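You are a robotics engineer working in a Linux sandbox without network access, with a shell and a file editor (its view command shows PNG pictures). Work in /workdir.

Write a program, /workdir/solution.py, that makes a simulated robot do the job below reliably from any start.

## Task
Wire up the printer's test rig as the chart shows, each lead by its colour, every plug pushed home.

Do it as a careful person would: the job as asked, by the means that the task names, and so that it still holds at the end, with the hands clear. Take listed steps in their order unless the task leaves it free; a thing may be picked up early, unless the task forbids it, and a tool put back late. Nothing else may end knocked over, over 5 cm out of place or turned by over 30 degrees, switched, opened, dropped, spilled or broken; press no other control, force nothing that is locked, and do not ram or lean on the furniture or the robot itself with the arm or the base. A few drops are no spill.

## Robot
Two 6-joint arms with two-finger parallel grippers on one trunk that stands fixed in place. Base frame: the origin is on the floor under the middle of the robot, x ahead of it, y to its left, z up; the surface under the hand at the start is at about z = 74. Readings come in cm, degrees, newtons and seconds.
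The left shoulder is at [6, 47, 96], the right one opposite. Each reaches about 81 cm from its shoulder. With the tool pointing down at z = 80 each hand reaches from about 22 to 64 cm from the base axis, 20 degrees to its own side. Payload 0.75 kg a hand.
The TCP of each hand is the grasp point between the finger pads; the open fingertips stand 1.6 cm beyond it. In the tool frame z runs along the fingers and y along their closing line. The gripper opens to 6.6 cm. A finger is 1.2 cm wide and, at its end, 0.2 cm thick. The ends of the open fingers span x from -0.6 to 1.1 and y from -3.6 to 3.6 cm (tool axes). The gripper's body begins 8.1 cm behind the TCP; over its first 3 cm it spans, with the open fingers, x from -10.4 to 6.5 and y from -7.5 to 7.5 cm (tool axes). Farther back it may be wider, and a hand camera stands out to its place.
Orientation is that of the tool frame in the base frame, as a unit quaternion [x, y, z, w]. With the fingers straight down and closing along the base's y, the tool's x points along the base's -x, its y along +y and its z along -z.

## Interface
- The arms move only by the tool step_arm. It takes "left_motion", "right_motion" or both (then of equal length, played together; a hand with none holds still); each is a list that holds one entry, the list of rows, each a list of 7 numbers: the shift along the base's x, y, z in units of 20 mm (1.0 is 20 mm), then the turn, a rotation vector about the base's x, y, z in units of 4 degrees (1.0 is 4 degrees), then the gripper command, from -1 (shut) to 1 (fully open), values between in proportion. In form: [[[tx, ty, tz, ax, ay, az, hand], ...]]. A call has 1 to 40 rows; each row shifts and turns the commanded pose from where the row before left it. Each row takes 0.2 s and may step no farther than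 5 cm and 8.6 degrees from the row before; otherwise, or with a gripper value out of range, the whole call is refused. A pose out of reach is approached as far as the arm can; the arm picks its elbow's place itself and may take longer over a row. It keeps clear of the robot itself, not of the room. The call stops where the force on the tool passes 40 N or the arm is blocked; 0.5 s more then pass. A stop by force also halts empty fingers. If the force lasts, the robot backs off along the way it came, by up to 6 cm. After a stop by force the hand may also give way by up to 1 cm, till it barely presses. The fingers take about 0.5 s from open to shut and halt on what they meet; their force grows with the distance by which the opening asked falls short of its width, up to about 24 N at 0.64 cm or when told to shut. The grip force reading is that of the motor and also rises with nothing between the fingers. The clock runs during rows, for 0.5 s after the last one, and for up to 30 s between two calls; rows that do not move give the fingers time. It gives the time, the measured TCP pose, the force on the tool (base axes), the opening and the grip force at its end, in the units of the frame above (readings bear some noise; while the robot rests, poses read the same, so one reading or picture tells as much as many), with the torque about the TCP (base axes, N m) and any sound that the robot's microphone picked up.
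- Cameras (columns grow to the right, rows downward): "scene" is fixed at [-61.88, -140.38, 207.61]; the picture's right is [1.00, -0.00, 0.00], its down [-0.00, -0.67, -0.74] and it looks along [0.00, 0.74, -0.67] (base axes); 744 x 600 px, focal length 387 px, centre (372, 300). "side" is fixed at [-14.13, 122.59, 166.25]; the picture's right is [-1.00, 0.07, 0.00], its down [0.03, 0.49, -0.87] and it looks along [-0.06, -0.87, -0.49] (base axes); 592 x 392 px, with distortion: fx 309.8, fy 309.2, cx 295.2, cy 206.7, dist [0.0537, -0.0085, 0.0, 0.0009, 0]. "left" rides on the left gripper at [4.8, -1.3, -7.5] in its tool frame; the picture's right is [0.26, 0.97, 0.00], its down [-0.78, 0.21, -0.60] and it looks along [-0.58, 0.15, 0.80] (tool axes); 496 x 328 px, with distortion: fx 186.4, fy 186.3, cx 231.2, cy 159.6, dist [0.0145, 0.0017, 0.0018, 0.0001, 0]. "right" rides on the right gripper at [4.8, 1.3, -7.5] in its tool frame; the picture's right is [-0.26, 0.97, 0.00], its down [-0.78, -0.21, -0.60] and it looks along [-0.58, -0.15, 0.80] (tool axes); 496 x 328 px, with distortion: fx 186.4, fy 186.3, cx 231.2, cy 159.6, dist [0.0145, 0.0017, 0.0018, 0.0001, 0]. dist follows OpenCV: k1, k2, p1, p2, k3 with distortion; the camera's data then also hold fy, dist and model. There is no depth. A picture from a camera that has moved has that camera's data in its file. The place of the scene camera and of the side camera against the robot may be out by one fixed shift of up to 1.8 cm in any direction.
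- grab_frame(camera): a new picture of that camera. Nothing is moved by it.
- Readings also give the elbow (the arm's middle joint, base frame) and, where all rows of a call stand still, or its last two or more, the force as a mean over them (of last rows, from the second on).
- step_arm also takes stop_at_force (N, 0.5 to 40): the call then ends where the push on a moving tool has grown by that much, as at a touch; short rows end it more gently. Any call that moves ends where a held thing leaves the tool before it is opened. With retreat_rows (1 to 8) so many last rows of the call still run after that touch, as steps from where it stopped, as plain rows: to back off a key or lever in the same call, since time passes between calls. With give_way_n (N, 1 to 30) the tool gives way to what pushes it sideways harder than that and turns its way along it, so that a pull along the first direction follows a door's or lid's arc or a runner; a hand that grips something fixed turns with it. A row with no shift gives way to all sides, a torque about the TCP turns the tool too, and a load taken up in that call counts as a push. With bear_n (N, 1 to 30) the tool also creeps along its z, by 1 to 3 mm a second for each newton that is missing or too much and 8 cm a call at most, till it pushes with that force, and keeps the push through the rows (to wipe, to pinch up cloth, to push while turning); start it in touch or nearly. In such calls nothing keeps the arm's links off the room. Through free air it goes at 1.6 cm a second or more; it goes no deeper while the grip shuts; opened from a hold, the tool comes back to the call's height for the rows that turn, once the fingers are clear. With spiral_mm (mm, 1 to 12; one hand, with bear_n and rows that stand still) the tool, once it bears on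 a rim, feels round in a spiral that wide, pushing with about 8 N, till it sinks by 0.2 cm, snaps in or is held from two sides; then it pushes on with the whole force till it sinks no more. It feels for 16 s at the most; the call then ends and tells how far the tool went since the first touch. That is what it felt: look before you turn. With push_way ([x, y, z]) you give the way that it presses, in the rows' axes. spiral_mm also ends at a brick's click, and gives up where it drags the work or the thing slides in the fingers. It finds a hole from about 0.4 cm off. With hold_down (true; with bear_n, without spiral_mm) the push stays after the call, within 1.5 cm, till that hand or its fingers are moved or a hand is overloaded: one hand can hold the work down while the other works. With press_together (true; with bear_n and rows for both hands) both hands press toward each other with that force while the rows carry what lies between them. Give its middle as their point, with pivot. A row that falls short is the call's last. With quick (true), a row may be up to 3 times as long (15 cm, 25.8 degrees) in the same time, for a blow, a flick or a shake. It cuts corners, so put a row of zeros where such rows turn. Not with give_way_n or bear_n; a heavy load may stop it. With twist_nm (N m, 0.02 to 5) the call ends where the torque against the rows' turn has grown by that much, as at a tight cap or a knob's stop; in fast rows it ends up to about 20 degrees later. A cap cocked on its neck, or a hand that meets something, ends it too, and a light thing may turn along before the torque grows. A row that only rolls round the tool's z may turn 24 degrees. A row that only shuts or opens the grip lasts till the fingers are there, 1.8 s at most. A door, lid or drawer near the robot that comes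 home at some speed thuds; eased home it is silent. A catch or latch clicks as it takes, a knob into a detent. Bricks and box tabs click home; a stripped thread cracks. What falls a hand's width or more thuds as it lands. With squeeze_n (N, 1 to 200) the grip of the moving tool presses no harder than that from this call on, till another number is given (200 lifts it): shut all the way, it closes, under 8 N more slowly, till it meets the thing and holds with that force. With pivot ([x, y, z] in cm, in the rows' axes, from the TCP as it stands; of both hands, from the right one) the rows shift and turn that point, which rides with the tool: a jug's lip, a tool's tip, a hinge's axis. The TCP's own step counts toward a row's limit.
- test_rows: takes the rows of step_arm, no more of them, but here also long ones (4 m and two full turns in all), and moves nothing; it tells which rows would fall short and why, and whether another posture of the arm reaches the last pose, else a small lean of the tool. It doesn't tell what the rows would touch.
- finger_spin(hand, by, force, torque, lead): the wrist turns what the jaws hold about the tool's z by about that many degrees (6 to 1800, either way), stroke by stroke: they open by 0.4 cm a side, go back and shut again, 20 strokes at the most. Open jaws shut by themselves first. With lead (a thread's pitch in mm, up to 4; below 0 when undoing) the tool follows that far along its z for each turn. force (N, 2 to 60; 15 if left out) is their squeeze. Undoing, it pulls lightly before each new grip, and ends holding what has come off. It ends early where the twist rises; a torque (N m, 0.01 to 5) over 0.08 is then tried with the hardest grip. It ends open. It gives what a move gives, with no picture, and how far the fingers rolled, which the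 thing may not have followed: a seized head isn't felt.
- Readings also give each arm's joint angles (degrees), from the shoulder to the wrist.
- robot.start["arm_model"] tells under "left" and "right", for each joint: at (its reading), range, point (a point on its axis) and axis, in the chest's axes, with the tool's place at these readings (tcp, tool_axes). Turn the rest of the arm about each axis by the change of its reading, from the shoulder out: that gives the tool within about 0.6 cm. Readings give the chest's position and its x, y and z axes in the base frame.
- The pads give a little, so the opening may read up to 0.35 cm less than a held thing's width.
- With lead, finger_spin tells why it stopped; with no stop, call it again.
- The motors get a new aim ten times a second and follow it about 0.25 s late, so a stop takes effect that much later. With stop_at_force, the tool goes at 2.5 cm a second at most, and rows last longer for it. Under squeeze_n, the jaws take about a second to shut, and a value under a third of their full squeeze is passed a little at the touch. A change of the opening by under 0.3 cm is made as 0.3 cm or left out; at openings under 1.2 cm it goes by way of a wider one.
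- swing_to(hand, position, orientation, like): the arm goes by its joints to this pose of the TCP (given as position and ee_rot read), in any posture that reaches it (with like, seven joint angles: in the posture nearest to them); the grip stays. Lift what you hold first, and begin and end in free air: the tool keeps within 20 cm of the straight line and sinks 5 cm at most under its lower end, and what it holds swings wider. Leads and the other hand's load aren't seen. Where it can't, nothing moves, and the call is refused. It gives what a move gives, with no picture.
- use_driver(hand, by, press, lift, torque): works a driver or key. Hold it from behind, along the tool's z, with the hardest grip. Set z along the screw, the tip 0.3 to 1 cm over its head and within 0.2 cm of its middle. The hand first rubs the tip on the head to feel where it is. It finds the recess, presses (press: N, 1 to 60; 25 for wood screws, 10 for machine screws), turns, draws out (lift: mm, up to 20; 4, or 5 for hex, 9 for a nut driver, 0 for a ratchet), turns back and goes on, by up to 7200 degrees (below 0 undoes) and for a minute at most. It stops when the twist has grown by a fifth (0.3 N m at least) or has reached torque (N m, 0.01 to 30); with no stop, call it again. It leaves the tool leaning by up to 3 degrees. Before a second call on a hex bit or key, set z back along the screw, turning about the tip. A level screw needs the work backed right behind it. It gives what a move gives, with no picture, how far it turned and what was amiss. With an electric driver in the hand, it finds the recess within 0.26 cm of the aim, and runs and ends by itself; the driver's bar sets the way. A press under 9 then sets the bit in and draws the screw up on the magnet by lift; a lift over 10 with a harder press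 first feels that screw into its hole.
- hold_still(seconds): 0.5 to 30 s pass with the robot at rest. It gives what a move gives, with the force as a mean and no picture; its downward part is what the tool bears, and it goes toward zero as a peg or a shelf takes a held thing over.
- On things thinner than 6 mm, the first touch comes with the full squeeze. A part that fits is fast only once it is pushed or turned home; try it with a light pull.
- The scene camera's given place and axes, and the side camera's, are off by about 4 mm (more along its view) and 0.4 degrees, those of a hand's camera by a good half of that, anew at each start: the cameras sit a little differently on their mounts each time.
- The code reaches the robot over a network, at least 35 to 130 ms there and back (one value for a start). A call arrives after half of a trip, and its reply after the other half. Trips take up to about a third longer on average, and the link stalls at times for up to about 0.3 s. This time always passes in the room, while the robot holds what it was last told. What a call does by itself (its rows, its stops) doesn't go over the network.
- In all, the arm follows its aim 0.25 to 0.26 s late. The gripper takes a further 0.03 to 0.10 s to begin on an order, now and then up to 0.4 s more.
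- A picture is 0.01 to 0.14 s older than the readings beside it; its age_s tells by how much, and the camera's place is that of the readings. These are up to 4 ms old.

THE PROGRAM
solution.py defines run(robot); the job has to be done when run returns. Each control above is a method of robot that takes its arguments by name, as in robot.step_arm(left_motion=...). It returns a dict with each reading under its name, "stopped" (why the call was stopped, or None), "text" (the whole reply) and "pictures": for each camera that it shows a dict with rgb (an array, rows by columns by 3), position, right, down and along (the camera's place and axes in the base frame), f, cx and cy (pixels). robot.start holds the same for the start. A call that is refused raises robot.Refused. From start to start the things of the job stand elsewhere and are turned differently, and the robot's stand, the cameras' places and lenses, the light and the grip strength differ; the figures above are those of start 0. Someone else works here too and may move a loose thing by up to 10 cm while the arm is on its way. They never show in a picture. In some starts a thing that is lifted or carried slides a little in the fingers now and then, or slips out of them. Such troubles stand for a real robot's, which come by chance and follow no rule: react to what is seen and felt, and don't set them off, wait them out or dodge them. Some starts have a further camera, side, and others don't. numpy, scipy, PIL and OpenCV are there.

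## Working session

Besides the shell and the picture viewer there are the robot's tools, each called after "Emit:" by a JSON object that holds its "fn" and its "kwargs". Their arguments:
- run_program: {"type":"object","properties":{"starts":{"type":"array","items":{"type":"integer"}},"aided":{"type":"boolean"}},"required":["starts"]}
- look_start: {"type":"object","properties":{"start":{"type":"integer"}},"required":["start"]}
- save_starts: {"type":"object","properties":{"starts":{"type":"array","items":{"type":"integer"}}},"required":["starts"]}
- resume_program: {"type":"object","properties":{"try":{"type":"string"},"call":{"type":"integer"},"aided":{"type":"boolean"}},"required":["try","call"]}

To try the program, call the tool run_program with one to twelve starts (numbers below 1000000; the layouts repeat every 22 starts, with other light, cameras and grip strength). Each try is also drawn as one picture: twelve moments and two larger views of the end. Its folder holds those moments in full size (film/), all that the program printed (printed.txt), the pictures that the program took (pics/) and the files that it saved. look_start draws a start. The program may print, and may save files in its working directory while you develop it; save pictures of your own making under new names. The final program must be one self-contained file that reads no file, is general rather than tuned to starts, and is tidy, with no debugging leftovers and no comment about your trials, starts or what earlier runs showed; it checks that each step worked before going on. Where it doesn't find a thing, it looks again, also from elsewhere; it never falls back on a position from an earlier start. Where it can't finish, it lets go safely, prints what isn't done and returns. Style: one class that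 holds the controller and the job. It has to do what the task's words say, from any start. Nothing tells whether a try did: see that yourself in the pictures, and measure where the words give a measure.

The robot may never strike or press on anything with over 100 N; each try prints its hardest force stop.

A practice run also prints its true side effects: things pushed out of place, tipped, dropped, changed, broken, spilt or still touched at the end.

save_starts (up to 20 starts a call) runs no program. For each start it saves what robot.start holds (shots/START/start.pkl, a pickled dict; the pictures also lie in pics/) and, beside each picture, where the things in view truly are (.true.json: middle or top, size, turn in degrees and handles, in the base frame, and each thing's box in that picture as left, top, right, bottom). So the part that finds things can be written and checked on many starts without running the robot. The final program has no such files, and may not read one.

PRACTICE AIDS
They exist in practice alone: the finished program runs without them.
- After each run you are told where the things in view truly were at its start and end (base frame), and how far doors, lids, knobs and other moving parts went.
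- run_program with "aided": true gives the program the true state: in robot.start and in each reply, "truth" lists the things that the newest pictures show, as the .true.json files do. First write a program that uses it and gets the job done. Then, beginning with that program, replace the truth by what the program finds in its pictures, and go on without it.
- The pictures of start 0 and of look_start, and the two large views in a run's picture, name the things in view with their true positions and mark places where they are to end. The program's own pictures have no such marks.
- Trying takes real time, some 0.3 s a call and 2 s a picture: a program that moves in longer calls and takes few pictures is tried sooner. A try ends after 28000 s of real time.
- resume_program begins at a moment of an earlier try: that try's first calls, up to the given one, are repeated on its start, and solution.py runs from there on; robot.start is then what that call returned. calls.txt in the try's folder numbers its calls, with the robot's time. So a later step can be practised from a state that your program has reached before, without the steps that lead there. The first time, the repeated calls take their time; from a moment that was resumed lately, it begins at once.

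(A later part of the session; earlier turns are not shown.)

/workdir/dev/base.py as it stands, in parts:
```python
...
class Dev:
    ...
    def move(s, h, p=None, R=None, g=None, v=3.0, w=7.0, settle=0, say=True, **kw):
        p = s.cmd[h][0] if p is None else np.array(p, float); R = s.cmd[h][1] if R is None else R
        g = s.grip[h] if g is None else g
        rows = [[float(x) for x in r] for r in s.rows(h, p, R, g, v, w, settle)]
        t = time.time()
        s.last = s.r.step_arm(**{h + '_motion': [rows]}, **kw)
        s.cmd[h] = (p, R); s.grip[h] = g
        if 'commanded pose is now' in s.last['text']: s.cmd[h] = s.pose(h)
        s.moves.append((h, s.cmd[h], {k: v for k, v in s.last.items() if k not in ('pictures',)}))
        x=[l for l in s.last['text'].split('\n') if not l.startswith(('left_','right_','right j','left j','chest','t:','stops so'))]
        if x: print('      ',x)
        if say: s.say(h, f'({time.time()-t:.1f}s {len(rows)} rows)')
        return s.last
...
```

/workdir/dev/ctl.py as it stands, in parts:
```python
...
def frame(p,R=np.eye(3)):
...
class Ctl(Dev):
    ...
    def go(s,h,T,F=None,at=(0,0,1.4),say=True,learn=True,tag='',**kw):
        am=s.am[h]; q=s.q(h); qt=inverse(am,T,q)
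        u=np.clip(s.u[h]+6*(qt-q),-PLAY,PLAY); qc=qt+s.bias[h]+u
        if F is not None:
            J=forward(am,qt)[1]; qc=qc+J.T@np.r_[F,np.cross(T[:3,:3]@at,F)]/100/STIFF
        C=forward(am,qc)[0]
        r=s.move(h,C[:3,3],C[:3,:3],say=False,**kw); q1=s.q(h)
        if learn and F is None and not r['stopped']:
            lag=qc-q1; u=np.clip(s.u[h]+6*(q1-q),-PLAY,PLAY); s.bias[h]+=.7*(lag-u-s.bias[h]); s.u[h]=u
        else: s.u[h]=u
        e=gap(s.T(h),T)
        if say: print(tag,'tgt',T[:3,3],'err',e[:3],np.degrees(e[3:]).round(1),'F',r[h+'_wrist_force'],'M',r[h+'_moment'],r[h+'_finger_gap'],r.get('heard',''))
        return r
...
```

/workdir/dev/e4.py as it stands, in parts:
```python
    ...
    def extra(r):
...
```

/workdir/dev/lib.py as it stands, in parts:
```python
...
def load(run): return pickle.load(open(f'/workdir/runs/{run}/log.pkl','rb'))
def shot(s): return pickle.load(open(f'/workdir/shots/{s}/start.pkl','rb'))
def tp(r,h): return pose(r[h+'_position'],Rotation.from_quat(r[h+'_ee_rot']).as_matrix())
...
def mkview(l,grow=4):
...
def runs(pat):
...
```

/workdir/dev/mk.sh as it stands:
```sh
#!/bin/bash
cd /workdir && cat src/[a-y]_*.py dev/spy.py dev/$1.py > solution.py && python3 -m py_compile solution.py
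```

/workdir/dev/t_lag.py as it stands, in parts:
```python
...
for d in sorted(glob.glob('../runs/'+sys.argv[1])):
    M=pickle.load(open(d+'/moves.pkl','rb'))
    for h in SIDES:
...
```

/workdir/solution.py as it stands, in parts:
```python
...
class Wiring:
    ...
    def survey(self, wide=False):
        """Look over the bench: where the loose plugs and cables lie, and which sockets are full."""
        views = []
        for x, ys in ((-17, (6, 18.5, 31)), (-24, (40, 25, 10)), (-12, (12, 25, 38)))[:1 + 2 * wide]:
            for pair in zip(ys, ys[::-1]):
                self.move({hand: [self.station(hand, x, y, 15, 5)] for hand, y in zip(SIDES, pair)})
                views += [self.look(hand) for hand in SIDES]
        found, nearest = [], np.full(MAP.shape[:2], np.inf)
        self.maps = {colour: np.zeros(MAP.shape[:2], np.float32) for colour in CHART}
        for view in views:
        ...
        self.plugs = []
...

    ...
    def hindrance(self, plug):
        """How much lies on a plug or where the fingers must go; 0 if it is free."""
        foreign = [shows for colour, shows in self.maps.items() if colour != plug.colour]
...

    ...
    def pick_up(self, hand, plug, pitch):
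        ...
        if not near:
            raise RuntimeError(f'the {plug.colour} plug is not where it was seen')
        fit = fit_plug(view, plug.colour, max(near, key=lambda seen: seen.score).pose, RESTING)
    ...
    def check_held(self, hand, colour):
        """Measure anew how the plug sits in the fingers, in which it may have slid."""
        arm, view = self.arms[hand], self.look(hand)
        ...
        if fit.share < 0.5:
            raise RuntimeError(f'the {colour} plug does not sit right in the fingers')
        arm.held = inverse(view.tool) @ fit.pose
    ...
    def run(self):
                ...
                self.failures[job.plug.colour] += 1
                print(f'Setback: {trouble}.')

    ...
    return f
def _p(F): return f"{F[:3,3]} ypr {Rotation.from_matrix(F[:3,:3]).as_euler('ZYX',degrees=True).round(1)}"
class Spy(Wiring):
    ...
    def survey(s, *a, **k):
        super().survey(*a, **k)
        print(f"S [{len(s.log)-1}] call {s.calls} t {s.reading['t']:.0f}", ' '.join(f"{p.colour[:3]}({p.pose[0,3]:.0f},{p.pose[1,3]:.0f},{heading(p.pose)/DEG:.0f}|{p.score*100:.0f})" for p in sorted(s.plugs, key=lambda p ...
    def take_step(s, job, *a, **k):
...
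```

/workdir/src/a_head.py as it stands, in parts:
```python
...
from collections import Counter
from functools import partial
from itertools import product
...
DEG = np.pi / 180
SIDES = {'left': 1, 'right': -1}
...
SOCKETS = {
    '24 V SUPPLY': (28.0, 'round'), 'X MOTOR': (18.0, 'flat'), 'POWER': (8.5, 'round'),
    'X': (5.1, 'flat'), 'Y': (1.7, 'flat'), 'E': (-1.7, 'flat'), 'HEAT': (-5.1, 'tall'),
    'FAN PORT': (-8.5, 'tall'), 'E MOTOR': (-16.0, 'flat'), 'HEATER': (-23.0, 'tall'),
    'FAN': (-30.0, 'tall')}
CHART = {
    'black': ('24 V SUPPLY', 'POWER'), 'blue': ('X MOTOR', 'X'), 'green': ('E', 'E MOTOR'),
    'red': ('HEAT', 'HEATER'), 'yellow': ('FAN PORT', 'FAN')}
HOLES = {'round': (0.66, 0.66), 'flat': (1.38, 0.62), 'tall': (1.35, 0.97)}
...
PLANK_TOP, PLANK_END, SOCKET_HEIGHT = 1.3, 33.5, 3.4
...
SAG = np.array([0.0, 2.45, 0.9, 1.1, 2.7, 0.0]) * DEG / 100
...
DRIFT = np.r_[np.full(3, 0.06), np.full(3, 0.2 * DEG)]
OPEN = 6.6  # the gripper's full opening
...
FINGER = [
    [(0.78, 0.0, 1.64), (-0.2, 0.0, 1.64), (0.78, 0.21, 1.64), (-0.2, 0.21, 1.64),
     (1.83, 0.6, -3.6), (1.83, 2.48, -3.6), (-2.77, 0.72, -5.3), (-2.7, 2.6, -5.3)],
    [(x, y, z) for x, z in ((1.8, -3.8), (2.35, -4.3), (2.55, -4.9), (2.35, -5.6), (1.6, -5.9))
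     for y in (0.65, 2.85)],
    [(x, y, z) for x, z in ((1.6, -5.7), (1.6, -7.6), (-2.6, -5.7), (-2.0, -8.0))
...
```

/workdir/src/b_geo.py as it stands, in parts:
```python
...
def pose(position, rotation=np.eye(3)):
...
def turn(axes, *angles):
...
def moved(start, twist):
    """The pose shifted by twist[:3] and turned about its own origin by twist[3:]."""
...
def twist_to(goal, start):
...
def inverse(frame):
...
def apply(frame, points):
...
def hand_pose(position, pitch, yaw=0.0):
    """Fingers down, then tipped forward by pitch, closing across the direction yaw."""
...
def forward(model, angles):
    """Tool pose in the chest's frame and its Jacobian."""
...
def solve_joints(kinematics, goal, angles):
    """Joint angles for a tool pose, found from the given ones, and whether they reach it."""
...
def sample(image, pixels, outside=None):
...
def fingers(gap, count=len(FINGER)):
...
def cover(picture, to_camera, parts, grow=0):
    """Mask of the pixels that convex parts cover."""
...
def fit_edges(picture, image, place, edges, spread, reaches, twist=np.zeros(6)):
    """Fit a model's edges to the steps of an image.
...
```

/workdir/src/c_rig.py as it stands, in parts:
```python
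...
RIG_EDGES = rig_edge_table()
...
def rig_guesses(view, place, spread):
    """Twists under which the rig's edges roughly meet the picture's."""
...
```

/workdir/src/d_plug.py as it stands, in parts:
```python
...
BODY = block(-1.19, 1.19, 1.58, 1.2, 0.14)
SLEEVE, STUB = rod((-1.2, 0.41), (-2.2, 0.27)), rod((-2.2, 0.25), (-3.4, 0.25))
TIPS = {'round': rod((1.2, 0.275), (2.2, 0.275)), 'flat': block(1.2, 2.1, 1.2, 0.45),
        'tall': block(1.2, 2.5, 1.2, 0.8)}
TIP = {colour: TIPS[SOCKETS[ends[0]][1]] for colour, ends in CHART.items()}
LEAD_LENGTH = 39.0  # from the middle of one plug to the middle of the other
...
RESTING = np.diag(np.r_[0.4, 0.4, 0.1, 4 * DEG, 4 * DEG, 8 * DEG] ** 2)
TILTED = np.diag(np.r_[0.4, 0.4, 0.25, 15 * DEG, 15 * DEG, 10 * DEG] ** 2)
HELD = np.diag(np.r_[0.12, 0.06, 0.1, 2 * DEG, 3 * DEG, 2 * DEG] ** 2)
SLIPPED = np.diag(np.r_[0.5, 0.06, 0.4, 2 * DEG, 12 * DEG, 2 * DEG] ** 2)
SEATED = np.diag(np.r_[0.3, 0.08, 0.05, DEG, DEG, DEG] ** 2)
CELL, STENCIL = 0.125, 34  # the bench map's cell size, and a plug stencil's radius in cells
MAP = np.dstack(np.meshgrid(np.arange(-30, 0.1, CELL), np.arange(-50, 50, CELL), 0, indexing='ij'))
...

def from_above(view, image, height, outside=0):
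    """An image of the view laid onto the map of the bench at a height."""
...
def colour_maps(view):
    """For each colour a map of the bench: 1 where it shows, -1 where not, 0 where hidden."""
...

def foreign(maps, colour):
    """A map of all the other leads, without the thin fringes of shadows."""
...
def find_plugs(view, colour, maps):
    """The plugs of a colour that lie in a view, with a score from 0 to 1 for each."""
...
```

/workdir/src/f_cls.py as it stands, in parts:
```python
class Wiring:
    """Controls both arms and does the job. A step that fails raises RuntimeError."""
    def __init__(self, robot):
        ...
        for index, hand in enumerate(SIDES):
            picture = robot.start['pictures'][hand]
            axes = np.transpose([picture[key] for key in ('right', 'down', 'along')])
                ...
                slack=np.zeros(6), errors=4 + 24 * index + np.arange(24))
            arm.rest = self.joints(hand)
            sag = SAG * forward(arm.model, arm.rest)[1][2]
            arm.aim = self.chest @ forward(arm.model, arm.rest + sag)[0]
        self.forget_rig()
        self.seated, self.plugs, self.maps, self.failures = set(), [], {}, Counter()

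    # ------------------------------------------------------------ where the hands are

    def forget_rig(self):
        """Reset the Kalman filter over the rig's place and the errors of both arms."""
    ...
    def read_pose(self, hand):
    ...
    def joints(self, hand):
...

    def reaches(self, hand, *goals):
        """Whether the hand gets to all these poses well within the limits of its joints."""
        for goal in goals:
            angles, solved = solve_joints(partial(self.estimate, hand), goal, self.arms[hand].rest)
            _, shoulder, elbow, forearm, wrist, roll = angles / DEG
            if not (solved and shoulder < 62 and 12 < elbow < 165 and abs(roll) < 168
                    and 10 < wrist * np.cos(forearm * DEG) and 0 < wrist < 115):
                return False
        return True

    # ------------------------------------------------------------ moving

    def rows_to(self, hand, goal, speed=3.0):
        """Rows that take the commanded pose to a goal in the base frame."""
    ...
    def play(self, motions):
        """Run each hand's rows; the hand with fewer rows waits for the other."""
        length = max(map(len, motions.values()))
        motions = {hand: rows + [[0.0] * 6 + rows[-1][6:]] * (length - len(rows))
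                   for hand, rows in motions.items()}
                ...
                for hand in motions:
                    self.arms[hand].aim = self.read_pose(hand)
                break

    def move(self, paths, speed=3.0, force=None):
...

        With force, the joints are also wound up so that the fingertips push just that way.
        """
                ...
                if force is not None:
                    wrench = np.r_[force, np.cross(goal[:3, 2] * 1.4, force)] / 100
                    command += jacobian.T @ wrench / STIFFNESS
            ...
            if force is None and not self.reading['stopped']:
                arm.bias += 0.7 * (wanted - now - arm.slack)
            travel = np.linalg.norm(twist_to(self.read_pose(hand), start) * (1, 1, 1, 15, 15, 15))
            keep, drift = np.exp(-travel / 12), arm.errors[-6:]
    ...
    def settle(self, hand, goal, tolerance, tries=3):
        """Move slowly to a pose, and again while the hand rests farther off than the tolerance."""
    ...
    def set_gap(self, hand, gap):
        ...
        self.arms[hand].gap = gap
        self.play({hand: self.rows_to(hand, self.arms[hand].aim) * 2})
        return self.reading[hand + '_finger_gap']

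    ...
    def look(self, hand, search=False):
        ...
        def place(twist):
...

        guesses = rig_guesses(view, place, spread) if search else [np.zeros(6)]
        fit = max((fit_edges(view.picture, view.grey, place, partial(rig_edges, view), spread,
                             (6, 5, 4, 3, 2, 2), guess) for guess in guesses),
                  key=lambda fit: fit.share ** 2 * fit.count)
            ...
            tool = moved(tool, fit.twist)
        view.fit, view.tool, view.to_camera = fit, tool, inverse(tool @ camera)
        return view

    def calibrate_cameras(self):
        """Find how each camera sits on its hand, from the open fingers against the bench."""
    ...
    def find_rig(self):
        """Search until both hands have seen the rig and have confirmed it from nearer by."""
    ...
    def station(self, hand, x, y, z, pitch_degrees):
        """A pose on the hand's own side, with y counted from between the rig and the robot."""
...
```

```bash
cd /workdir && cat > src/e_plan.py <<'E'


# ---------------------------------------------------------------- poses and rules of the job

PITCHES = np.radians((25, 30, 20, 35, 40, 15))  # how far the hand tips forward, best first
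GRIPS = {0.0: 2.4, -2.0: 1.9, -3.5: 1.8}  # place along a plug (body, sleeve, cable): opening
HIGH, LOW = 5.6, 1.5  # heights for carrying a plug over the other leads and under them
FREE = 0.15  # the most hindrance at which a plug is lifted
ROUNDS = 45
PLUG_CLOUD = np.array(list(product(np.linspace(-1.2, 2.2, 7), np.linspace(-0.75, 0.75, 4), [0.55])))


def heading(frame):
    return np.arctan2(frame[1, 0], frame[0, 0])


def apart(first, second):
    return np.linalg.norm((first - second)[:3, 3])


def lying(position, yaw=0.0):
    return pose((*position[:2], 0.6), turn('Z', yaw))


def upright(plug):
    """The pose without its roll."""
    return pose(plug[:3, 3], turn('ZY', heading(plug), -np.arcsin(plug[2, 0])))


def gripped(plug):
    """A plug's pose in the tool frame once the closing fingers have squared and centred it."""
    return pose(plug[:3, 3] * (1, 0, 1), turn('Y', np.arctan2(-plug[2, 0], plug[0, 0])))


def at_socket(socket, depth=None):
    """A plug's pose with its tip that deep in a socket; pushed home if no depth is given."""
    y, shape = SOCKETS[socket]
    return pose((-1.25 if depth is None else depth - TIPS[shape][:, 0].max(), y, SOCKET_HEIGHT))


def grip_pose(plug, pitch, along=0.0, skew=0.0):
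    """The tool with its fingertips low beside a plug, but clear of the bench."""
    tool = hand_pose((0, 0, 0), pitch, skew)
    tips = apply(tool, FINGER[0][:2])
    tool = upright(plug) @ moved(
        tool, (along - 0.1 - tips[:, 0].mean(), -tips[:, 1].mean(), -0.48 - tips[:, 2].min()))
    return moved(tool, (0, 0, max(0.1 - apply(tool, FINGER[0][:2])[:, 2].min(), 0)))


def raised(tool, distance):
    """The tool drawn back along the fingers' leading edge, where they sweep nothing."""
    return tool @ pose(distance * np.array([-0.34, 0, -0.94]))


def clearance(tool, gap, points):
    """How far points stay outside the wedge of the two fingers."""
    x, y, z = apply(inverse(tool), points).T
    up = 1.64 - z
    return np.max([-up, -0.2 - 0.37 * up - x, x - 0.78 - 0.25 * up,
                   np.abs(y) - gap / 2 - 0.21 - 0.435 * up], 0).min(initial=np.inf)


def cable_path(first, second):
    """Roughly where a lead's cable runs between its plugs."""
    share = np.linspace(0, 1, 30)[:, None]
    blend = np.hstack([count * share ** k * (1 - share) ** (3 - k)
                       for k, count in enumerate((1, 3, 3, 1))])
    for handle in range(26, 0, -2):
        path = blend @ np.r_[apply(first, [(0, 0, 0), (-handle, 0, 0)]),
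                             apply(second, [(-handle, 0, 0), (0, 0, 0)])]
        if np.linalg.norm(np.diff(path, axis=0), axis=1).sum() < LEAD_LENGTH:
            break
    return path


def burial(path, plug):
    """How much a cable along a path would be in the way of gripping a plug."""
    distance = np.linalg.norm(path[:, :2] - plug[:2, 3], axis=1).min()
    width = np.interp(plug[0, 3], (-12, -5, -3), (2.3, 2.8, 4.0))
    return np.exp(-(distance / width) ** 4) * np.interp(plug[0, 3], (-14, -6), (1.0, 2.5))


def crossing(plug, y, partner):
    """How nearly a plug that is taken to y would pass its partner and twist the lead."""
    side = 1 if plug.socket == CHART[plug.colour][0] else -1
    return np.interp((y - partner[1, 3]) * side, (0, 2.5, 5), (8, 3, 0))


def clutter(shows, plug, along, across):
    """The share of a patch of bench, given in a plug's frame, that a map shows as taken."""
    patch = np.dstack(np.meshgrid(np.linspace(*along, 14), np.linspace(*across, 14), 0))
    return (sample(shows, (apply(plug, patch) - MAP[0, 0])[..., 1::-1] / CELL) > 0).mean()
E
python3 - <<'E'
p='/workdir/src/f_cls.py'; s=open(p).read()
s=s.replace('''            arm.rest = self.joints(hand)
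            sag = SAG * forward(arm.model, arm.rest)[1][2]
            arm.aim = self.chest @ forward(arm.model, arm.rest + sag)[0]
        self.forget_rig()
        self.seated, self.plugs, self.maps, self.failures = set(), [], {}, Counter()
''','''            arm.rest = self.joints(hand)
            self.reset_aim(hand)
        self.forget_rig()
        self.seated, self.plugs, self.maps = set(), [], {}
        self.failures, self.shifts, self.last_colour = Counter(), Counter(), None
        self.random = np.random.default_rng(0)
''')
s=s.replace('''    def reaches(self, hand, *goals):
        """Whether the hand gets to all these poses well within the limits of its joints."""
        for goal in goals:
            angles, solved = solve_joints(partial(self.estimate, hand), goal, self.arms[hand].rest)
            _, shoulder, elbow, forearm, wrist, roll = angles / DEG
            if not (solved and shoulder < 62 and 12 < elbow < 165 and abs(roll) < 168
                    and 10 < wrist * np.cos(forearm * DEG) and 0 < wrist < 115):
                return False
        return True
''','''    def leeway(self, hand, *goals):
        """The degrees that the joints have to spare at the worst pose; below 0 if out of reach."""
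        spare = 10.0
        for goal in goals:
            angles, solved = solve_joints(partial(self.estimate, hand), goal, self.arms[hand].rest)
            _, shoulder, elbow, forearm, wrist, roll = angles / DEG
            spare = min(spare, 66.5 - shoulder, elbow - 10, 168 - elbow, 75 - abs(forearm),
                        wrist - 14, 118 - wrist, 170 - abs(roll)) if solved else -1.0
            if spare < 0:
                break
        return spare
''')
s=s.replace('''    def rows_to(self, hand''','''    def reset_aim(self, hand):
        """Take as the commanded pose the one under which the arm rests where it is."""
        arm, angles = self.arms[hand], self.joints(hand)
        arm.slack = np.zeros(6)
        command = angles + SAG * forward(arm.model, angles)[1][2] + arm.bias
        arm.aim = self.chest @ forward(arm.model, command)[0]

    def rows_to(self, hand''')
s=s.replace('''        """Run each hand's rows; the hand with fewer rows waits for the other."""
        length = max(map(len, motions.values()))
''','''        """Run each hand's rows, and two more in which the hands come to rest."""
        length = max(map(len, motions.values())) + 2
''')
s=s.replace('''                    self.arms[hand].aim = self.read_pose(hand)
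''','''                    self.reset_aim(hand)
''')
s=s.replace('''                arm.bias += 0.7 * (wanted - now - arm.slack)
''','''                arm.bias += 0.7 * np.clip(wanted - now - arm.slack, -DEG, DEG)
''')
s=s.replace('''        self.play({hand: self.rows_to(hand, self.arms[hand].aim) * 2})''','''        self.play({hand: self.rows_to(hand, self.arms[hand].aim)})''')
s=s.replace('''        guesses = rig_guesses(view, place, spread) if search else [np.zeros(6)]
        fit = max((fit_edges(view.picture, view.grey, place, partial(rig_edges, view), spread,
''','''        plugs = [at_socket(socket) for socket in self.seated]
        if self.arms[hand].held is not None:
            plugs.append(tool @ self.arms[hand].held)
        bare = SimpleNamespace(picture=view.picture, hidden=view.hidden | cover(
            view.picture, place(np.zeros(6)),
            [apply(plug, part) for plug in plugs for part in (BODY, SLEEVE, TIPS['tall'])], 2))
        guesses = rig_guesses(view, place, spread) if search else [np.zeros(6)]
        fit = max((fit_edges(view.picture, view.grey, place, partial(rig_edges, bare), spread,
''')
s=s.replace('''        view.fit, view.tool, view.to_camera = fit, tool, inverse(tool @ camera)
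''','''        view.fit, view.tool = fit, tool
        view.eye, view.to_camera = (tool @ camera)[:3, 3], inverse(tool @ camera)
''')
open(p,'w').write(s)
p='/workdir/src/a_head.py'; s=open(p).read()
s=s.replace("from functools import partial","from functools import cache, partial"); open(p,'w').write(s)
E
cat > src/g_job.py <<'E'

    # ------------------------------------------------------------ taking stock

    def free_sockets(self, colour):
        return [socket for socket in CHART[colour] if socket not in self.seated]

    def survey(self, wide=False):
        """Look over the bench: where the loose plugs and cables lie, and which sockets are full."""
        sweeps, views = [(-17, (6, 18.5, 31))], []
        if wide:
            sweeps += [(-24, (40, 25, 10)), (-12, (12, 25, 38))]
        for x, ys in sweeps:
            for pair in zip(ys, ys[::-1]):
                self.move({hand: [self.station(hand, x, y, 15, 5)] for hand, y in zip(SIDES, pair)})
                views += [self.look(hand) for hand in SIDES]
        found = self.check_sockets(views)
        nearest = np.full(MAP.shape[:2], np.inf)
        self.maps = {colour: np.zeros(MAP.shape[:2], np.float32) for colour in CHART}
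        for view in views:
            maps, aside = colour_maps(view), np.abs(MAP[..., 1] - view.eye[1])
            better = (aside < nearest) & mapped(maps)
            nearest[better] = aside[better]
            for colour in CHART:
                self.maps[colour][better] = maps[colour][better]
                if self.free_sockets(colour):
                    found += find_plugs(view, colour, maps)
        self.plugs = []
        for colour in CHART:
            self.assign_sockets([plug for plug in found if plug.colour == colour
                                 and plug.score > (0.45 if wide else 0.6)], self.free_sockets(colour))

    def check_sockets(self, views):
        """Strike off the sockets whose plugs are not home, and return those that need a push."""
        found = []
        for colour, ends in CHART.items():
            for socket in ends:
                home = at_socket(socket)
                nearest = sorted(views, key=lambda view: abs(view.eye[1] - home[1, 3]))[:2]
                fit = max((fit_plug(view, colour, moved(home, (-out, 0, 0)), SEATED, (3, 2, 2))
                           for view in nearest for out in (0, 0.6)), key=lambda fit: fit.count)
                there = fit.share > 0.7 and fit.count > 14
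                if fit.share < 0.33 or (there and home[0, 3] - fit.pose[0, 3] > 0.35):
                    self.seated.discard(socket)
                if there and socket not in self.seated:
                    found.append(SimpleNamespace(colour=colour, pose=fit.pose, score=1.0))
        return found

    def assign_sockets(self, found, sockets):
        """Keep the best sightings of one lead's plugs; the left plug gets the left socket."""
        plugs = []
        for plug in sorted(found, key=lambda plug: -plug.score):
            taken = [other.pose for other in plugs] + [at_socket(name) for name in self.seated]
            if len(plugs) < len(sockets) and all(apart(plug.pose, other) > 1.5 for other in taken):
                plugs.append(plug)
        left = sum(plug.pose[:3, 1] for plug in plugs)
        for plug, socket in zip(sorted(plugs, key=lambda plug: -plug.pose[:3, 3] @ left), sockets):
            plug.socket = socket
            self.plugs.append(plug)

    def hindrance(self, plug, along=0.0):
        """How much lies on a plug or where the fingers must go; 0 if it is free."""
        own, half = self.maps[plug.colour], GRIPS[along] / 2 + 0.2
        result = 3 * clutter(foreign(self.maps, plug.colour), plug.pose,
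                             (along - 1.2, along + 1.4), (-half, half))
        if along == 0:
            result += 1.5 * clutter(-own, plug.pose, (-0.8, 0.8), (-0.5, 0.5))
        return result + 0.3 * sum(
            clutter(own, plug.pose, (along - 0.8, along + 0.6), (edge - 0.15, edge + 0.15))
            for edge in (half, -half))

    # ------------------------------------------------------------ planning

    def other_end(self, plug, loose):
        """The pose of the lead's other plug: where it lies if it is loose, else in its socket."""
        socket, = set(CHART[plug.colour]) - {plug.socket}
        return next((other.pose for other in loose if other.socket == socket), at_socket(socket))

    def choose_plug(self):
        """The plug to handle next, and the run of a cable for which it must make way, if any.

        The order is the one in which the cables come to lie least on plugs that are still loose.
        """
        plugs = {plug.socket: plug for plug in self.plugs}

        @cache
        def outcome(socket, partner_loose):
            partner = self.other_end(plugs[socket], self.plugs if partner_loose else [])
            path = cable_path(at_socket(socket), partner)
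            buried = {name: burial(path[:10] if other.pose is partner else path, other.pose)
                      for name, other in plugs.items() if name != socket}
            return path, buried, crossing(plugs[socket], SOCKETS[socket][0], partner)

        @cache
        def cost(socket, loose):
            _, buried, twist = outcome(socket, loose >= set(CHART[plugs[socket].colour]))
            rest = loose - {socket}
            return twist + sum(buried[name] for name in rest) + 0.9 * min(
                (cost(name, rest) for name in rest), default=0)

        def first_cost(plug):
            return (cost(plug.socket, frozenset(plugs)) + 3 * min(self.hindrance(plug), 0.6)
                    + 0.7 * self.failures[plug.socket] + 0.1 * list(CHART).index(plug.colour)
                    + 3 * len(set(self.free_sockets(plug.colour)) - set(plugs))
                    - 0.6 * (plug.colour == self.last_colour) - 9 * in_socket(plug))

        plug = min(self.plugs, key=first_cost)
        self.last_colour = plug.colour
        path, buried, _ = outcome(plug.socket, True)
        for name in sorted(buried, key=buried.get, reverse=True):
            if buried[name] > 1.0 and self.shifts[name] + self.failures[name] < 3:
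                return plugs[name], path
        return plug, None

    def ways_in(self, socket):
        """The hands and pitches with which a socket can be served, and their leeway."""
        poses = at_socket(socket), moved(at_socket(socket, -3), (0, 0, HIGH - SOCKET_HEIGHT))
        ways = {(hand, pitch): self.leeway(hand, *(grip_pose(plug, pitch) for plug in poses))
                for hand, pitch in product(SIDES, PITCHES)}
        enough = min(3.0, max(ways.values()) - 0.5)
        return {way: spare for way, spare in ways.items() if spare > max(enough, 0)}

    def choose_grip(self, plug, ways, hands=SIDES):
        """The best way to take hold of a plug; after failures, other ways get their turn."""
        fixed = np.vstack([RIG_EDGES[:, :3]] + [
            apply(at_socket(socket), np.r_[PLUG_CLOUD, BODY, SLEEVE]) for socket in self.seated])
        loose = np.reshape([apply(other.pose, PLUG_CLOUD) for other in self.plugs
                            if other is not plug], (-1, 3))
        options = []
        for along, gap in GRIPS.items():
            hindrance = 0 if in_socket(plug) else self.hindrance(plug, along)
            for hand, (rank, pitch), skew in product(hands, enumerate(PITCHES), (0, 0.3, -0.3)):
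                tool = grip_pose(plug.pose, pitch, along, skew)
                free = along == 0 and hindrance < FREE * (1 + self.shifts[plug.socket] // 3)
                grip = SimpleNamespace(hand=hand, shape=(pitch, along, skew), along=along, tool=tool,
                                       free=free, direct=free and (hand, pitch) in ways)
                cost = (0.05 * rank + 4 * abs(skew) - 0.2 * along + 5 * hindrance - 2 * grip.direct
                        + 4 * max(-clearance(tool, gap, loose), 0) - 0.02 * ways.get((hand, pitch), 0)
                        + 0.5 * self.failures[plug.socket] ** 2 * self.random.random())
                if clearance(tool, gap, fixed) > 0.2:
                    options.append((cost, grip))

        def strain(grip):
            spare = self.leeway(grip.hand, grip.tool, raised(grip.tool, 7.5))
            return np.inf if spare < 0 else 0.03 * (10 - spare)

        return cheapest(options, strain, f'the {plug.colour} plug cannot be got at')

    def choose_spot(self, plug, grip, ways, avoid):
        """A clear place to lay the held plug, if possible one from which it can be plugged in."""
        partner, others = self.other_end(plug, self.plugs), foreign(self.maps, plug.colour)
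        rivals = [other.pose for other in self.plugs if other.colour != plug.colour]
        options = []
        for x, step in product(np.arange(-17, -5, 1.5), np.arange(-21, 22, 1.5)):
            spot = lying((x, plug.pose[1, 3] + step),
                         np.clip(heading(plug.pose) / 2 + 0.03 * step, -0.35, 0.35))
            way = apart(spot, plug.pose)
            cost = (25 * clutter(others, spot, (-2.5, 2.5), (-2.2, 2.2))
                    + 3 * clutter(self.maps[plug.colour], spot, (-2.5, 2.5), (-2, 2))
                    + (0.06 if grip.free else 0.6) * way + 0.2 * max(plug.pose[0, 3] - x, 0)
                    + crossing(plug, spot[1, 3], partner) / 2 + 0.3 * max(apart(spot, partner) - 26, 0)
                    + self.shifts[plug.socket] * 0.5 * self.random.random())
            path = cable_path(spot, partner)
            cost += sum(burial(path, rival) / 2 + 3 * (apart(spot, rival) < 4) for rival in rivals)
            if avoid is not None:
                cost += 4 * burial(avoid, spot)
            if way > 2.8 and abs(spot[1, 3]) < 37 and apart(spot, partner) > 3.5:
                options.append((cost, spot))
        takers = dict(sorted(ways, key=lambda way: -abs(way[1] - 29 * DEG))).items()

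        def strain(spot):
            if self.leeway(grip.hand, spot @ inverse(self.arms[grip.hand].held)) < 0:
                return np.inf
            back = 1.5 * (plug.pose - spot)[:3, 3] / apart(spot, plug.pose)
            for penalty, twist in ((8, np.zeros(6)), (2, (*back, 0, 0, 0.4)), (1, (1, 0, 0, 0, 0, -0.4))):
                if grip.free and all(self.leeway(hand, grip_pose(moved(spot, twist), pitch)) < 0.5
                                     for hand, pitch in takers):
                    return penalty
            return 0

        return cheapest(options, strain, f'there is no place to lay the {plug.colour} plug')

    # ------------------------------------------------------------ handling plugs

    def inspect(self, plug, grip):
        """From just above a plug, measure its pose and map anew what lies around it."""
        other, = set(SIDES) - {grip.hand}
        self.arms[grip.hand].gap = 3.6
        self.move({other: [self.station(other, -17, 33, 15, 5)],
                   grip.hand: [raised(grip.tool, 7.5), raised(grip.tool, 5.5)]})
        view = self.look(grip.hand)
        maps = colour_maps(view)
        near = mapped(maps) & (np.linalg.norm(MAP - plug.pose[:3, 3], axis=2) < 6)
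        for colour in CHART:
            self.maps[colour][near] = maps[colour][near]
        guesses = [plug.pose] + [seen.pose for seen in find_plugs(view, plug.colour, maps)
                                 if apart(seen.pose, plug.pose) < 1.4 and seen.score > 0.5]
        fit = max((fit_either(view, plug.colour, guess, RESTING, TILTED) for guess in guesses),
                  key=lambda fit: fit.count)
        if fit.share < 0.45 or fit.count < 15:
            raise RuntimeError(f'the {plug.colour} plug is not where it was seen')
        plug.pose, plug.spread = fit.pose, fit.spread

    def pick_up(self, plug, grip):
        """Close the fingers on a plug after a last look at it, and return the width held."""
        hand, arm = grip.hand, self.arms[grip.hand]
        arm.gap = 3.0
        self.move({hand: [raised(grip.tool, 4.5), raised(grip.tool, 2.4)]}, 1.5)
        fit = fit_plug(self.look(hand), plug.colour, plug.pose, plug.spread + np.diag(DRIFT ** 2))
        if fit.share > 0.6:
            plug.pose = fit.pose
        tool = grip_pose(plug.pose, *grip.shape)
        arm.gap = GRIPS[grip.along]
        self.settle(hand, raised(tool, 1.5), (0.25, 0.2, 0.3))
        self.settle(hand, tool, (0.2, 0.2, 0.12), 2)
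        held = gripped(inverse(self.tool(hand)) @ plug.pose)
        width = self.set_gap(hand, 0.0)
        if width < (0.9 if grip.along == 0 else 0.2):
            raise RuntimeError(f'the fingers missed the {plug.colour} plug')
        arm.held = arm.taken = held
        return width

    def carry(self, hand, goal, height):
        """Draw the held plug back from the rig, take it across at a height and on to a pose."""
        arm = self.arms[hand]
        start = self.tool(hand) @ arm.held @ pose((-0.7, 0, 0))
        start = moved(start, (min(-5 - start[0, 3], 0), 0, 0.4))
        first, last = (moved(frame, (0, 0, height - frame[2, 3])) for frame in (start, goal))
        count = 1 + int(apart(first, last) / 7)
        legs = [[start, first]] + [[moved(first, twist_to(last, first) * (leg + 1) / count)]
                                   for leg in range(count)]
        legs[-1].append(goal)
        for leg in legs:
            self.move({hand: [frame @ inverse(arm.held) for frame in leg]}, 2.0)
            if self.reading[hand + '_finger_gap'] < 0.2:
                raise RuntimeError('a plug has slipped from the fingers')
            if apart(self.tool(hand) @ arm.held, leg[-1]) > 2.0:
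                raise RuntimeError('a lead is caught')

    def check_held(self, hand, colour):
        """Measure anew how the plug sits in the fingers, in which it may have slid."""
        arm, view = self.arms[hand], self.look(hand)
        parts = fingers(view.gap)
        if colour != 'black':  # only the finger on the camera's side hides a bright plug
            parts = [part for part in parts if part[0, 1] * arm.camera[1, 3] > 0]
        view.hidden = cover(view.picture, inverse(arm.camera), parts, 2)
        fit = fit_either(view, colour, view.tool @ arm.taken, HELD, SLIPPED)
        if fit.share < 0.5:
            raise RuntimeError(f'the {colour} plug does not sit right in the fingers')
        arm.held = inverse(view.tool) @ fit.pose

    def plug_in(self, hand, plug):
        """Line the held plug up in ever smaller steps and push it home."""
        arm = self.arms[hand]
        if in_socket(plug) and self.push_home(hand, at_socket(plug.socket, 0)):
            return
        self.carry(hand, at_socket(plug.socket, -2.6), HIGH)
        offsets = (0, 0), (0, 0), (0, 0), (0, 0.2), (0, -0.2), (0.2, 0), (-0.2, 0)
        for attempt, offset in enumerate(offsets):
            mouth = moved(at_socket(plug.socket, 0), (0, *offset))
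            for gap in (1.7, 1.1, 0.65, 0.3):
                self.move({hand: [moved(mouth, (-gap, 0, 0)) @ inverse(arm.held)]}, 1.0)
                if gap > 1.0:
                    self.check_held(hand, plug.colour)
            miss = (self.tool(hand) @ arm.held - mouth) @ (2.2, 0, 0, 1)
            if np.abs(miss[1:3]).max() < 0.15 + 0.05 * attempt and self.push_home(hand, mouth):
                return
            self.move({hand: [moved(mouth, (-2.4, 0, 0)) @ inverse(arm.held)]}, 1.0, 0.0)
        raise RuntimeError(f'the {plug.colour} plug does not go into {plug.socket}')

    def push_home(self, hand, mouth):
        """Push ever harder while the plug slides in, then ease off. Return whether it is home."""
        held, clicked = self.arms[hand].held, False
        travel = at_socket('POWER')[0, 3] - mouth[0, 3]
        for newtons in (3, 8, 13, 18, 24, 30):
            goal = moved(mouth, (0.45 if newtons < 5 else travel, 0, 0))
            self.move({hand: [goal @ inverse(held)]}, 0.4 if newtons < 5 else 1.0, newtons)
            clicked = 'snap' in str(self.reading.get('heard'))
            depth = (self.tool(hand) @ held - mouth)[0, 3]
            if clicked or (newtons > 5 and depth < 0.12 + 0.012 * newtons):
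                break
        self.move({hand: [self.tool(hand)]}, 1.0, 1.0)
        return clicked or depth > travel - 0.05

    def lay_down(self, hand, spot, height):
        self.carry(hand, moved(spot, (0, 0, 0.8)), height)
        self.move({hand: [moved(spot, (0, 0, 0.1)) @ inverse(self.arms[hand].held)]}, 1.0)

    def roll_over(self, hand, plug):
        """Lean a plug that stands on its narrow side so far that it settles flat."""
        away = np.sign((plug.pose - self.other_end(plug, self.plugs))[:3, 3] @ plug.pose[:3, 1])
        for side in (away, -away)[::-1 if self.failures[plug.socket] % 2 else 1]:
            spot = lying(plug.pose[:3, 3], np.clip(heading(plug.pose), -0.3, 0.3))
            tools = [spot @ pose((-1, 2 * away, z), turn('X', -side * roll)) @ inverse(self.arms[hand].held)
                     for z, roll in ((2.0, 0), (2.0, 48 * DEG), (1.6, 48 * DEG))]
            if self.leeway(hand, *tools) >= 0:
                self.move({hand: tools}, 1.0)
                return
        raise RuntimeError(f'the {plug.colour} plug lies on its side')

    def let_go(self, hand):
        """Open just enough, draw the fingers up, and open them wide when they are clear."""
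        arm = self.arms[hand]
        if arm.gap < 2.4:
            self.set_gap(hand, 2.4)
        arm.held, tool = None, self.tool(hand)
        tool = raised(tool, np.clip(6.5 - tool[2, 3], 0, 5))
        self.move({hand: [tool]}, 1.5, 0.0)
        arm.gap = OPEN
        self.move({hand: [moved(tool, (-1, 0, max(12 - tool[2, 3], 0)))]}, 1.5, 0.0)

    # ------------------------------------------------------------ the job

    def take_step(self, plug, avoid):
        """Plug one plug in, or else lay it where it is free and within the right hand's reach."""
        ways = self.ways_in(plug.socket)
        grip = self.choose_grip(plug, ways)
        hand = grip.hand
        try:
            self.inspect(plug, grip)
            grip = self.choose_grip(plug, ways, [hand])
            width = self.pick_up(plug, grip)
            grip.free &= width < 1.68
            try:
                if grip.free and width < 1.33:
                    self.roll_over(hand, plug)
                    return
                if grip.free and grip.direct and avoid is None:
                    self.plug_in(hand, plug)
                    self.seated.add(plug.socket)
                    return
            except RuntimeError as trouble:
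                self.note(plug, trouble)
            self.shifts[plug.socket] += 1
            if self.reading[hand + '_finger_gap'] > 0.2:
                self.lay_down(hand, self.choose_spot(plug, grip, ways, avoid), HIGH if grip.free else LOW)
        finally:
            self.let_go(hand)

    def note(self, plug, trouble):
        self.failures[plug.socket] += 1
        print(f'Setback: {trouble}.')

    def wire_up(self):
        """Take stock and handle one plug, again and again until all are seen to be home."""
        self.calibrate_cameras()
        self.find_rig()
        for _ in range(ROUNDS):
            self.survey()
            if not self.plugs and any(map(self.free_sockets, CHART)):
                self.survey(wide=True)
            if not self.plugs:
                break
            plug, avoid = self.choose_plug()
            try:
                self.take_step(plug, avoid)
            except RuntimeError as trouble:
                self.note(plug, trouble)

    def run(self):
        try:
            self.wire_up()
        except (RuntimeError, self.robot.Refused) as trouble:
            print(f'Stopped: {trouble}.')
        for colour in CHART:
            for socket in self.free_sockets(colour):
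                print(f'Not done: the {colour} lead is not plugged into {socket}.')
E
cat >> src/e_plan.py <<'E'


def in_socket(plug):
    return apart(plug.pose, at_socket(plug.socket)) < 1.5


def cheapest(options, extra, complaint):
    """The best of some (cost, option) pairs; the slow extra cost is asked only where it counts."""
    best, choice = np.inf, None
    for cost, option in sorted(options, key=lambda entry: entry[0]):
        if cost < best and (total := cost + extra(option)) < best:
            best, choice = total, option
    if choice is None:
        raise RuntimeError(complaint)
    return choice
E
python3 - <<'E'
p='/workdir/src/d_plug.py'; s=open(p).read()
s=s.replace('''def from_above(view''','''def fit_either(view, colour, guess, narrow, wide):
    """Fit a plug close to a guess, unless it fits clearly better farther from it."""
    close = fit_plug(view, colour, guess, narrow, (6, 5, 4, 3, 2, 2))
    if close.share > 0.9:
        return close
    far = fit_plug(view, colour, guess, wide, (9, 7, 5, 4, 3, 2, 2))
    return far if far.share > close.share + 0.12 and far.count > close.count else close


def from_above(view''')
s=s.replace('''def foreign(maps''','''def mapped(maps):
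    return np.abs(maps['blue']) + np.abs(maps['red']) >= 1


def foreign(maps''')
open(p,'w').write(s)
p='/workdir/src/f_cls.py'; s=open(p).read()
s=s.replace("With force, the joints are also wound up so that the fingertips push just that way.","With a force (N), the hand may be in touch with something, and the joints are wound up\n        so that the fingertips push toward the rig that hard.")
s=s.replace("wrench = np.r_[force, np.cross(goal[:3, 2] * 1.4, force)] / 100","wrench = np.r_[1, 0, 0, np.cross(goal[:3, 2] * 1.4, (1, 0, 0))] * force / 100")
open(p,'w').write(s)
p='/workdir/src/a_head.py'; s=open(p).read()
s=s.replace('''    'black': ('24 V SUPPLY', 'POWER'), 'blue': ('X MOTOR', 'X'), 'green': ('E', 'E MOTOR'),
    'red': ('HEAT', 'HEATER'), 'yellow': ('FAN PORT', 'FAN')}''','''    'green': ('E', 'E MOTOR'), 'red': ('HEAT', 'HEATER'), 'yellow': ('FAN PORT', 'FAN'),
    'black': ('24 V SUPPLY', 'POWER'), 'blue': ('X MOTOR', 'X')}''')
open(p,'w').write(s)
E
cat > dev/spy.py <<'E'


import pickle as _pickle, sys as _sys, time as _time
np.set_printoptions(precision=2, suppress=True, linewidth=200)
_U = np.r_[1, 1, 1, DEG, DEG, DEG]
_fit_plug = fit_plug
def fit_plug(view, colour, guess, *a, **k):
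    f = _fit_plug(view, colour, guess, *a, **k); who = _sys._getframe(1).f_code.co_name
    if who != '<genexpr>': view.rec['plugs'].append((colour, f.pose, f.share, who, guess))
    if who in ('pick_up', 'fit_either'): print(f"       fit {colour} {f.share:.2f} {f.count} tw {f.twist/_U} at {_p(f.pose)}")
    return f
def _p(F): return f"{F[:3,3]} ypr {Rotation.from_matrix(F[:3,:3]).as_euler('ZYX',degrees=True).round(1)}"
def _s(F): return f"({F[0,3]:.0f},{F[1,3]:.0f},{heading(F)/DEG:.0f})"
class Spy(Wiring):
    def __init__(s, robot):
        s.log = []; s.moves = []; s.calls = 0; s.truth = robot.start.get('truth'); s.job = None
        class R:
            def __getattr__(_, k):
                f = getattr(robot, k)
                if k in ('start', 'Refused'): return f
                def g(**kw):
                    r = f(**kw); s.calls += 1; s.truth = r.get('truth') or s.truth; return r
                return g
        super().__init__(R())
    def look(s, hand, *a, **k):
        v = super().look(hand, *a, **k); f = v.fit; tag = _sys._getframe(1).f_code.co_name
        v.rec = dict(tag=tag, cam=hand, pic={k: v.picture[k] for k in v.picture.keys()}, tool=v.tool, camera=s.arms[hand].camera.copy(), gap=v.gap, fit=vars(f), truth=s.truth, error=s.error.copy(), plugs=[], held=s.arms[hand].held, call=s.calls, seated=set(s.seated))
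        s.log.append(v.rec)
        if tag != 'survey' or not v.fixed: print(f"     [{len(s.log)-1}] {tag} {hand[0]} rig {f.share:.2f} {f.count} {f.twist/_U}")
        return v
    def play(s, motions, **k):
        super().play(motions, **k); fr = _sys._getframe(1); force = fr.f_locals.get('force'); who = fr.f_back.f_back.f_code.co_name if fr.f_code.co_name == 'move' else 'gap'
        for h in motions:
            a = s.arms[h]; q = s.joints(h); s.moves.append(dict(h=h, who=who, force=force, q=q, c=solve_joints(partial(forward, a.model), inverse(s.chest) @ a.aim, q)[0], J=forward(a.model, q)[1], W=np.r_[s.reading[h + '_wrist_force'], s.reading[h + '_moment']], bias=a.bias.copy(), call=s.calls, rows=len(motions[h]), t=s.reading['t'], held=a.held is not None))
        x = [l for l in s.reading['text'].split('\n') if not l.startswith(('left_', 'right_', 'right j', 'left j', 'chest', 't:', 'stops so'))]
        if x: print('      !!', [l[:130] for l in x])
    def move(s, paths, speed=3.0, force=None):
        try: super().move(paths, speed, force)
        finally:
            who = _sys._getframe(1).f_code.co_name
            for h, p in paths.items():
                if len(paths) > 1: break
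                e = twist_to(s.tool(h), p[-1]) / _U; H = s.arms[h].held; x = ''
                if H is not None and s.job and who in ('plug_in', 'push_home'):
                    x = f"tip {apply(s.tool(h) @ H, (TIP[s.job.colour][:,0].max(), 0, 0)) - (0, SOCKETS[s.job.socket][0], SOCKET_HEIGHT)}"
                if who == 'push_home' and force > 2: s.F = force; s.heard = s.reading.get('heard')
                print(f"         {who} F{force} err {e[:3]} {e[3:].round(1)} f {s.reading[h+'_wrist_force']} g {s.reading[h+'_finger_gap']} {x}")
    def set_gap(s, hand, gap):
        g = super().set_gap(hand, gap); print('       gap', gap, g); return g
    def push_home(s, *a):
        r = super().push_home(*a); print(f"P {'IN' if r else 'miss'}{s.F}{'' if s.heard or not r else '(silent)'}"); return r
    def survey(s, *a, **k):
        was = set(s.seated); super().survey(*a, **k)
        if was - s.seated: print('P UNSEATED', was - s.seated)
        print(f"S [{len(s.log)-1}] call {s.calls} t {s.reading['t']:.0f}", ' '.join(f"{p.colour[:3]}{_s(p.pose)}{p.score*100:.0f}" for p in sorted(s.plugs, key=lambda p: -p.pose[1, 3])))
        if len(s.plugs) + len(s.seated) < 10: print('P lost', 10 - len(s.plugs) - len(s.seated))
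    def take_step(s, plug, avoid):
        s.job = plug; print(f"J {plug.colour[:3]}{_s(plug.pose)}>{plug.socket.replace(' ','')}{'' if avoid is None else ' aside'}"); return super().take_step(plug, avoid)
    def pick_up(s, plug, grip):
        print(f"P {grip.hand[0]}{grip.shape[0]/DEG:.0f}" + (f" along{grip.along}" if grip.along else '') + (f" skew{grip.shape[2]}" if grip.shape[2] else '') + (f" h{s.hindrance(plug):.2f}/{s.hindrance(plug, grip.along):.2f}" if s.hindrance(plug) > .05 else ''))
        w = super().pick_up(plug, grip)
        if not 1.42 < w < 1.55: print(f"P w{w}")
        return w
    def roll_over(s, *a): print('P ROLL'); return super().roll_over(*a)
    def lay_down(s, hand, spot, height):
        print(f"L {'lay' if height > 3 else 'drag'}{_s(spot)}"); return super().lay_down(hand, spot, height)
    def save(s):
        _pickle.dump(s.moves, open('moves.pkl', 'wb'))
        _pickle.dump(s.log, open('log.pkl', 'wb')); _pickle.dump({k: v for k, v in s.robot.start.items() if k != 'pictures'}, open('start.pkl', 'wb'))
E
cat > dev/sum.sh <<'E'
#!/bin/bash
for r in "$@"; do for d in /workdir/runs/$r; do echo -n "== $(basename $d): "; grep -E "^(J|L|P |Setb|END|Not|Stop|Trace|[A-Za-z]*Error)|^S \[|!!.*(limit|thud|left the)" $d/printed.txt | sed -E 's/^S \[([0-9]+)\].*/|\1/; s/^[JLP] //; s/.*limit at ([0-9]+) N.*/STOP\1/; s/.*!!.*thud.*/THUD/; s/.*!!.*left the tool.*/LEFT/; s/Setback: (the )?/✗ /; s/ \(stopped in.*//' | tr '\n' ' '; echo; done; done
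E
cat > dev/job.sh <<'E'
#!/bin/bash
# job.sh run idx : print the log of the job after survey idx
awk -v n="[$2]" '/^S \[/{on=($2==n)} on' /workdir/runs/$1/printed.txt | sed 's/  */ /g; s/FNone //' | cut -c1-170
E
dev/mk.sh e9; cd dev; cat > t_off.py <<'E'
# offline replay of surveys + planning
from lib import *
exec(compile(open('/workdir/src/f_cls.py').read()+open('/workdir/src/g_job.py').read(),'cls','exec'))
_s=lambda F:f"({F[0,3]:.0f},{F[1,3]:.0f},{heading(F)/DEG:.0f})"
def offline(r,idx,L=None,n=6):
    L=L or load(r); st=pickle.load(open(f'/workdir/runs/{r}/start.pkl','rb')); st['pictures']=shot(0)['pictures']
    w=Wiring(SimpleNamespace(start=st)); it=iter(L[idx-n+1:idx+1]); w.error=L[idx]['error']; w.seated=set(L[idx].get('seated',()))
    w.move=lambda *a,**k:None; w.look=lambda h:mkview(next(it)); was=set(w.seated); w.survey(n>6); w.gone=was-w.seated; return w
if __name__=='__main__':
  for r in runs(sys.argv[1]):
    L=load(r); S=[i for i,l in enumerate(L) if l['tag']=='survey'][5::6]
    for i in S[::int(sys.argv[2])]:
        t=time.time(); w=offline(r,i,L); t1=time.time()
        if not w.plugs: print(r,i,'none',len(w.seated),w.gone); continue
        p,av=w.choose_plug(); ways=w.ways_in(p.socket); g=w.choose_grip(p,ways); w.arms[g.hand].held=inverse(g.tool)@p.pose; t2=time.time()
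        sp=_s(w.choose_spot(p,g,ways,av)) if av is not None or not g.direct else ''
        print(r[4:],i,'lost',10-len(w.seated)-len(w.plugs),w.gone or '','min %.2f'%min(q.score for q in w.plugs),p.colour,_s(p.pose),p.socket,'aside'*(av is not None),g.hand[0],round(g.shape[0]/DEG),*g.shape[1:],'h%.2f'%w.hindrance(p),sp,'%.0f/%.0f/%.0f s'%(t1-t,t2-t1,time.time()-t2))
E
time python3 t_off.py '013_*' 3
```

```text
start0 9 lost 0  min 0.72 green (-13,-15,-31) E MOTOR  r 25 0.0 0 h0.00  2/0/0 s
start0 42 lost 0  min 0.71 red (-6,-28,9) HEAT aside r 20 0.0 0 h0.00 (-6,-24,12) 2/0/0 s
start0 69 lost 1  min 0.71 red (-5,-28,9) HEAT  r 25 -3.5 0 h1.71 (-10,-28,4) 1/0/0 s
start0 90 lost 1  min 0.75 red (-6,-28,9) HEAT  r 25 -3.5 0 h1.75 (-8,-30,2) 1/0/0 s
start0 113 lost 3 {'24 V SUPPLY'} min 0.61 green (-2,-17,58) E  r 25 -2.0 0 h0.30 (-6,-15,20) 1/0/0 s
013_start0 139 none 3 {'FAN', 'FAN PORT', '24 V SUPPLY', 'E MOTOR'}
start2 9 lost 0  min 0.81 green (-11,-14,-18) E MOTOR  r 25 0.0 0 h0.00  2/0/0 s
start2 37 lost 0  min 0.80 red (-10,-26,-31) HEATER aside r 25 0.0 0 h0.00 (-10,-29,-20) 1/0/0 s
start2 70 lost 0  min 0.78 yellow (-10,-2,47) FAN aside r 25 -2.0 0 h0.20 (-11,-11,8) 1/0/0 s
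start2 97 lost 0  min 0.82 green (-6,-7,43) E aside r 25 -2.0 0 h0.47 (-6,-3,20) 1/0/0 s
start2 120 lost 0  min 0.78 green (-6,-7,45) E  r 25 -2.0 0 h1.45 (-8,-4,20) 1/0/0 s
start2 141 lost 0  min 0.78 green (-6,-7,45) E  r 25 -2.0 0 h1.47 (-8,-4,20) 1/0/0 s
start3 9 lost 0  min 0.83 green (-13,-6,2) E MOTOR  r 25 0.0 0 h0.00  2/0/0 s
start3 35 lost 0  min 0.83 red (-13,-10,19) HEAT  l 25 0.0 0 h0.00  1/0/0 s
start3 60 lost 0  min 0.81 yellow (-6,1,35) FAN  r 35 0.0 0 h0.00  1/0/0 s
start3 84 lost 0  min 0.80 black (-4,12,-5) POWER  l 25 0.0 0 h0.00  1/0/0 s
start3 112 lost 0  min 0.68 blue (-11,26,-3) X MOTOR aside l 15 0.0 0 h0.00 (-17,5,-20) 1/0/1 s
start3 137 lost 0  min 0.67 yellow (-13,-4,51) FAN  r 25 -3.5 0 h1.10 (-12,-1,20) 1/0/0 s
start7 9 lost 0  min 0.80 green (-14,-15,23) E MOTOR  r 25 0.0 0 h0.00  2/0/0 s
start7 35 lost 0  min 0.81 yellow (-7,-4,-8) FAN  l 25 0.0 0 h0.00 (-11,-10,-14) 1/0/0 s
start7 60 lost 1  min 0.81 yellow (-7,-10,-41) FAN  l 25 0.0 0 h0.00 (-11,-16,-20) 1/0/0 s
start7 91 lost 1  min 0.81 yellow (-7,-7,-36) FAN  l 25 0.0 0 h0.00 (-12,-18,-20) 1/0/0 s
start7 115 lost 1  min 0.81 yellow (-9,-8,-40) FAN  l 25 0.0 0 h0.01 (-10,-18,-20) 1/0/0 s
start7 139 lost 1  min 0.82 red (-9,-9,32) HEAT  l 25 0.0 0 h0.00  1/0/0 s
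real	0m35.706s
user	0m35.532s
sys	0m1.248s
```

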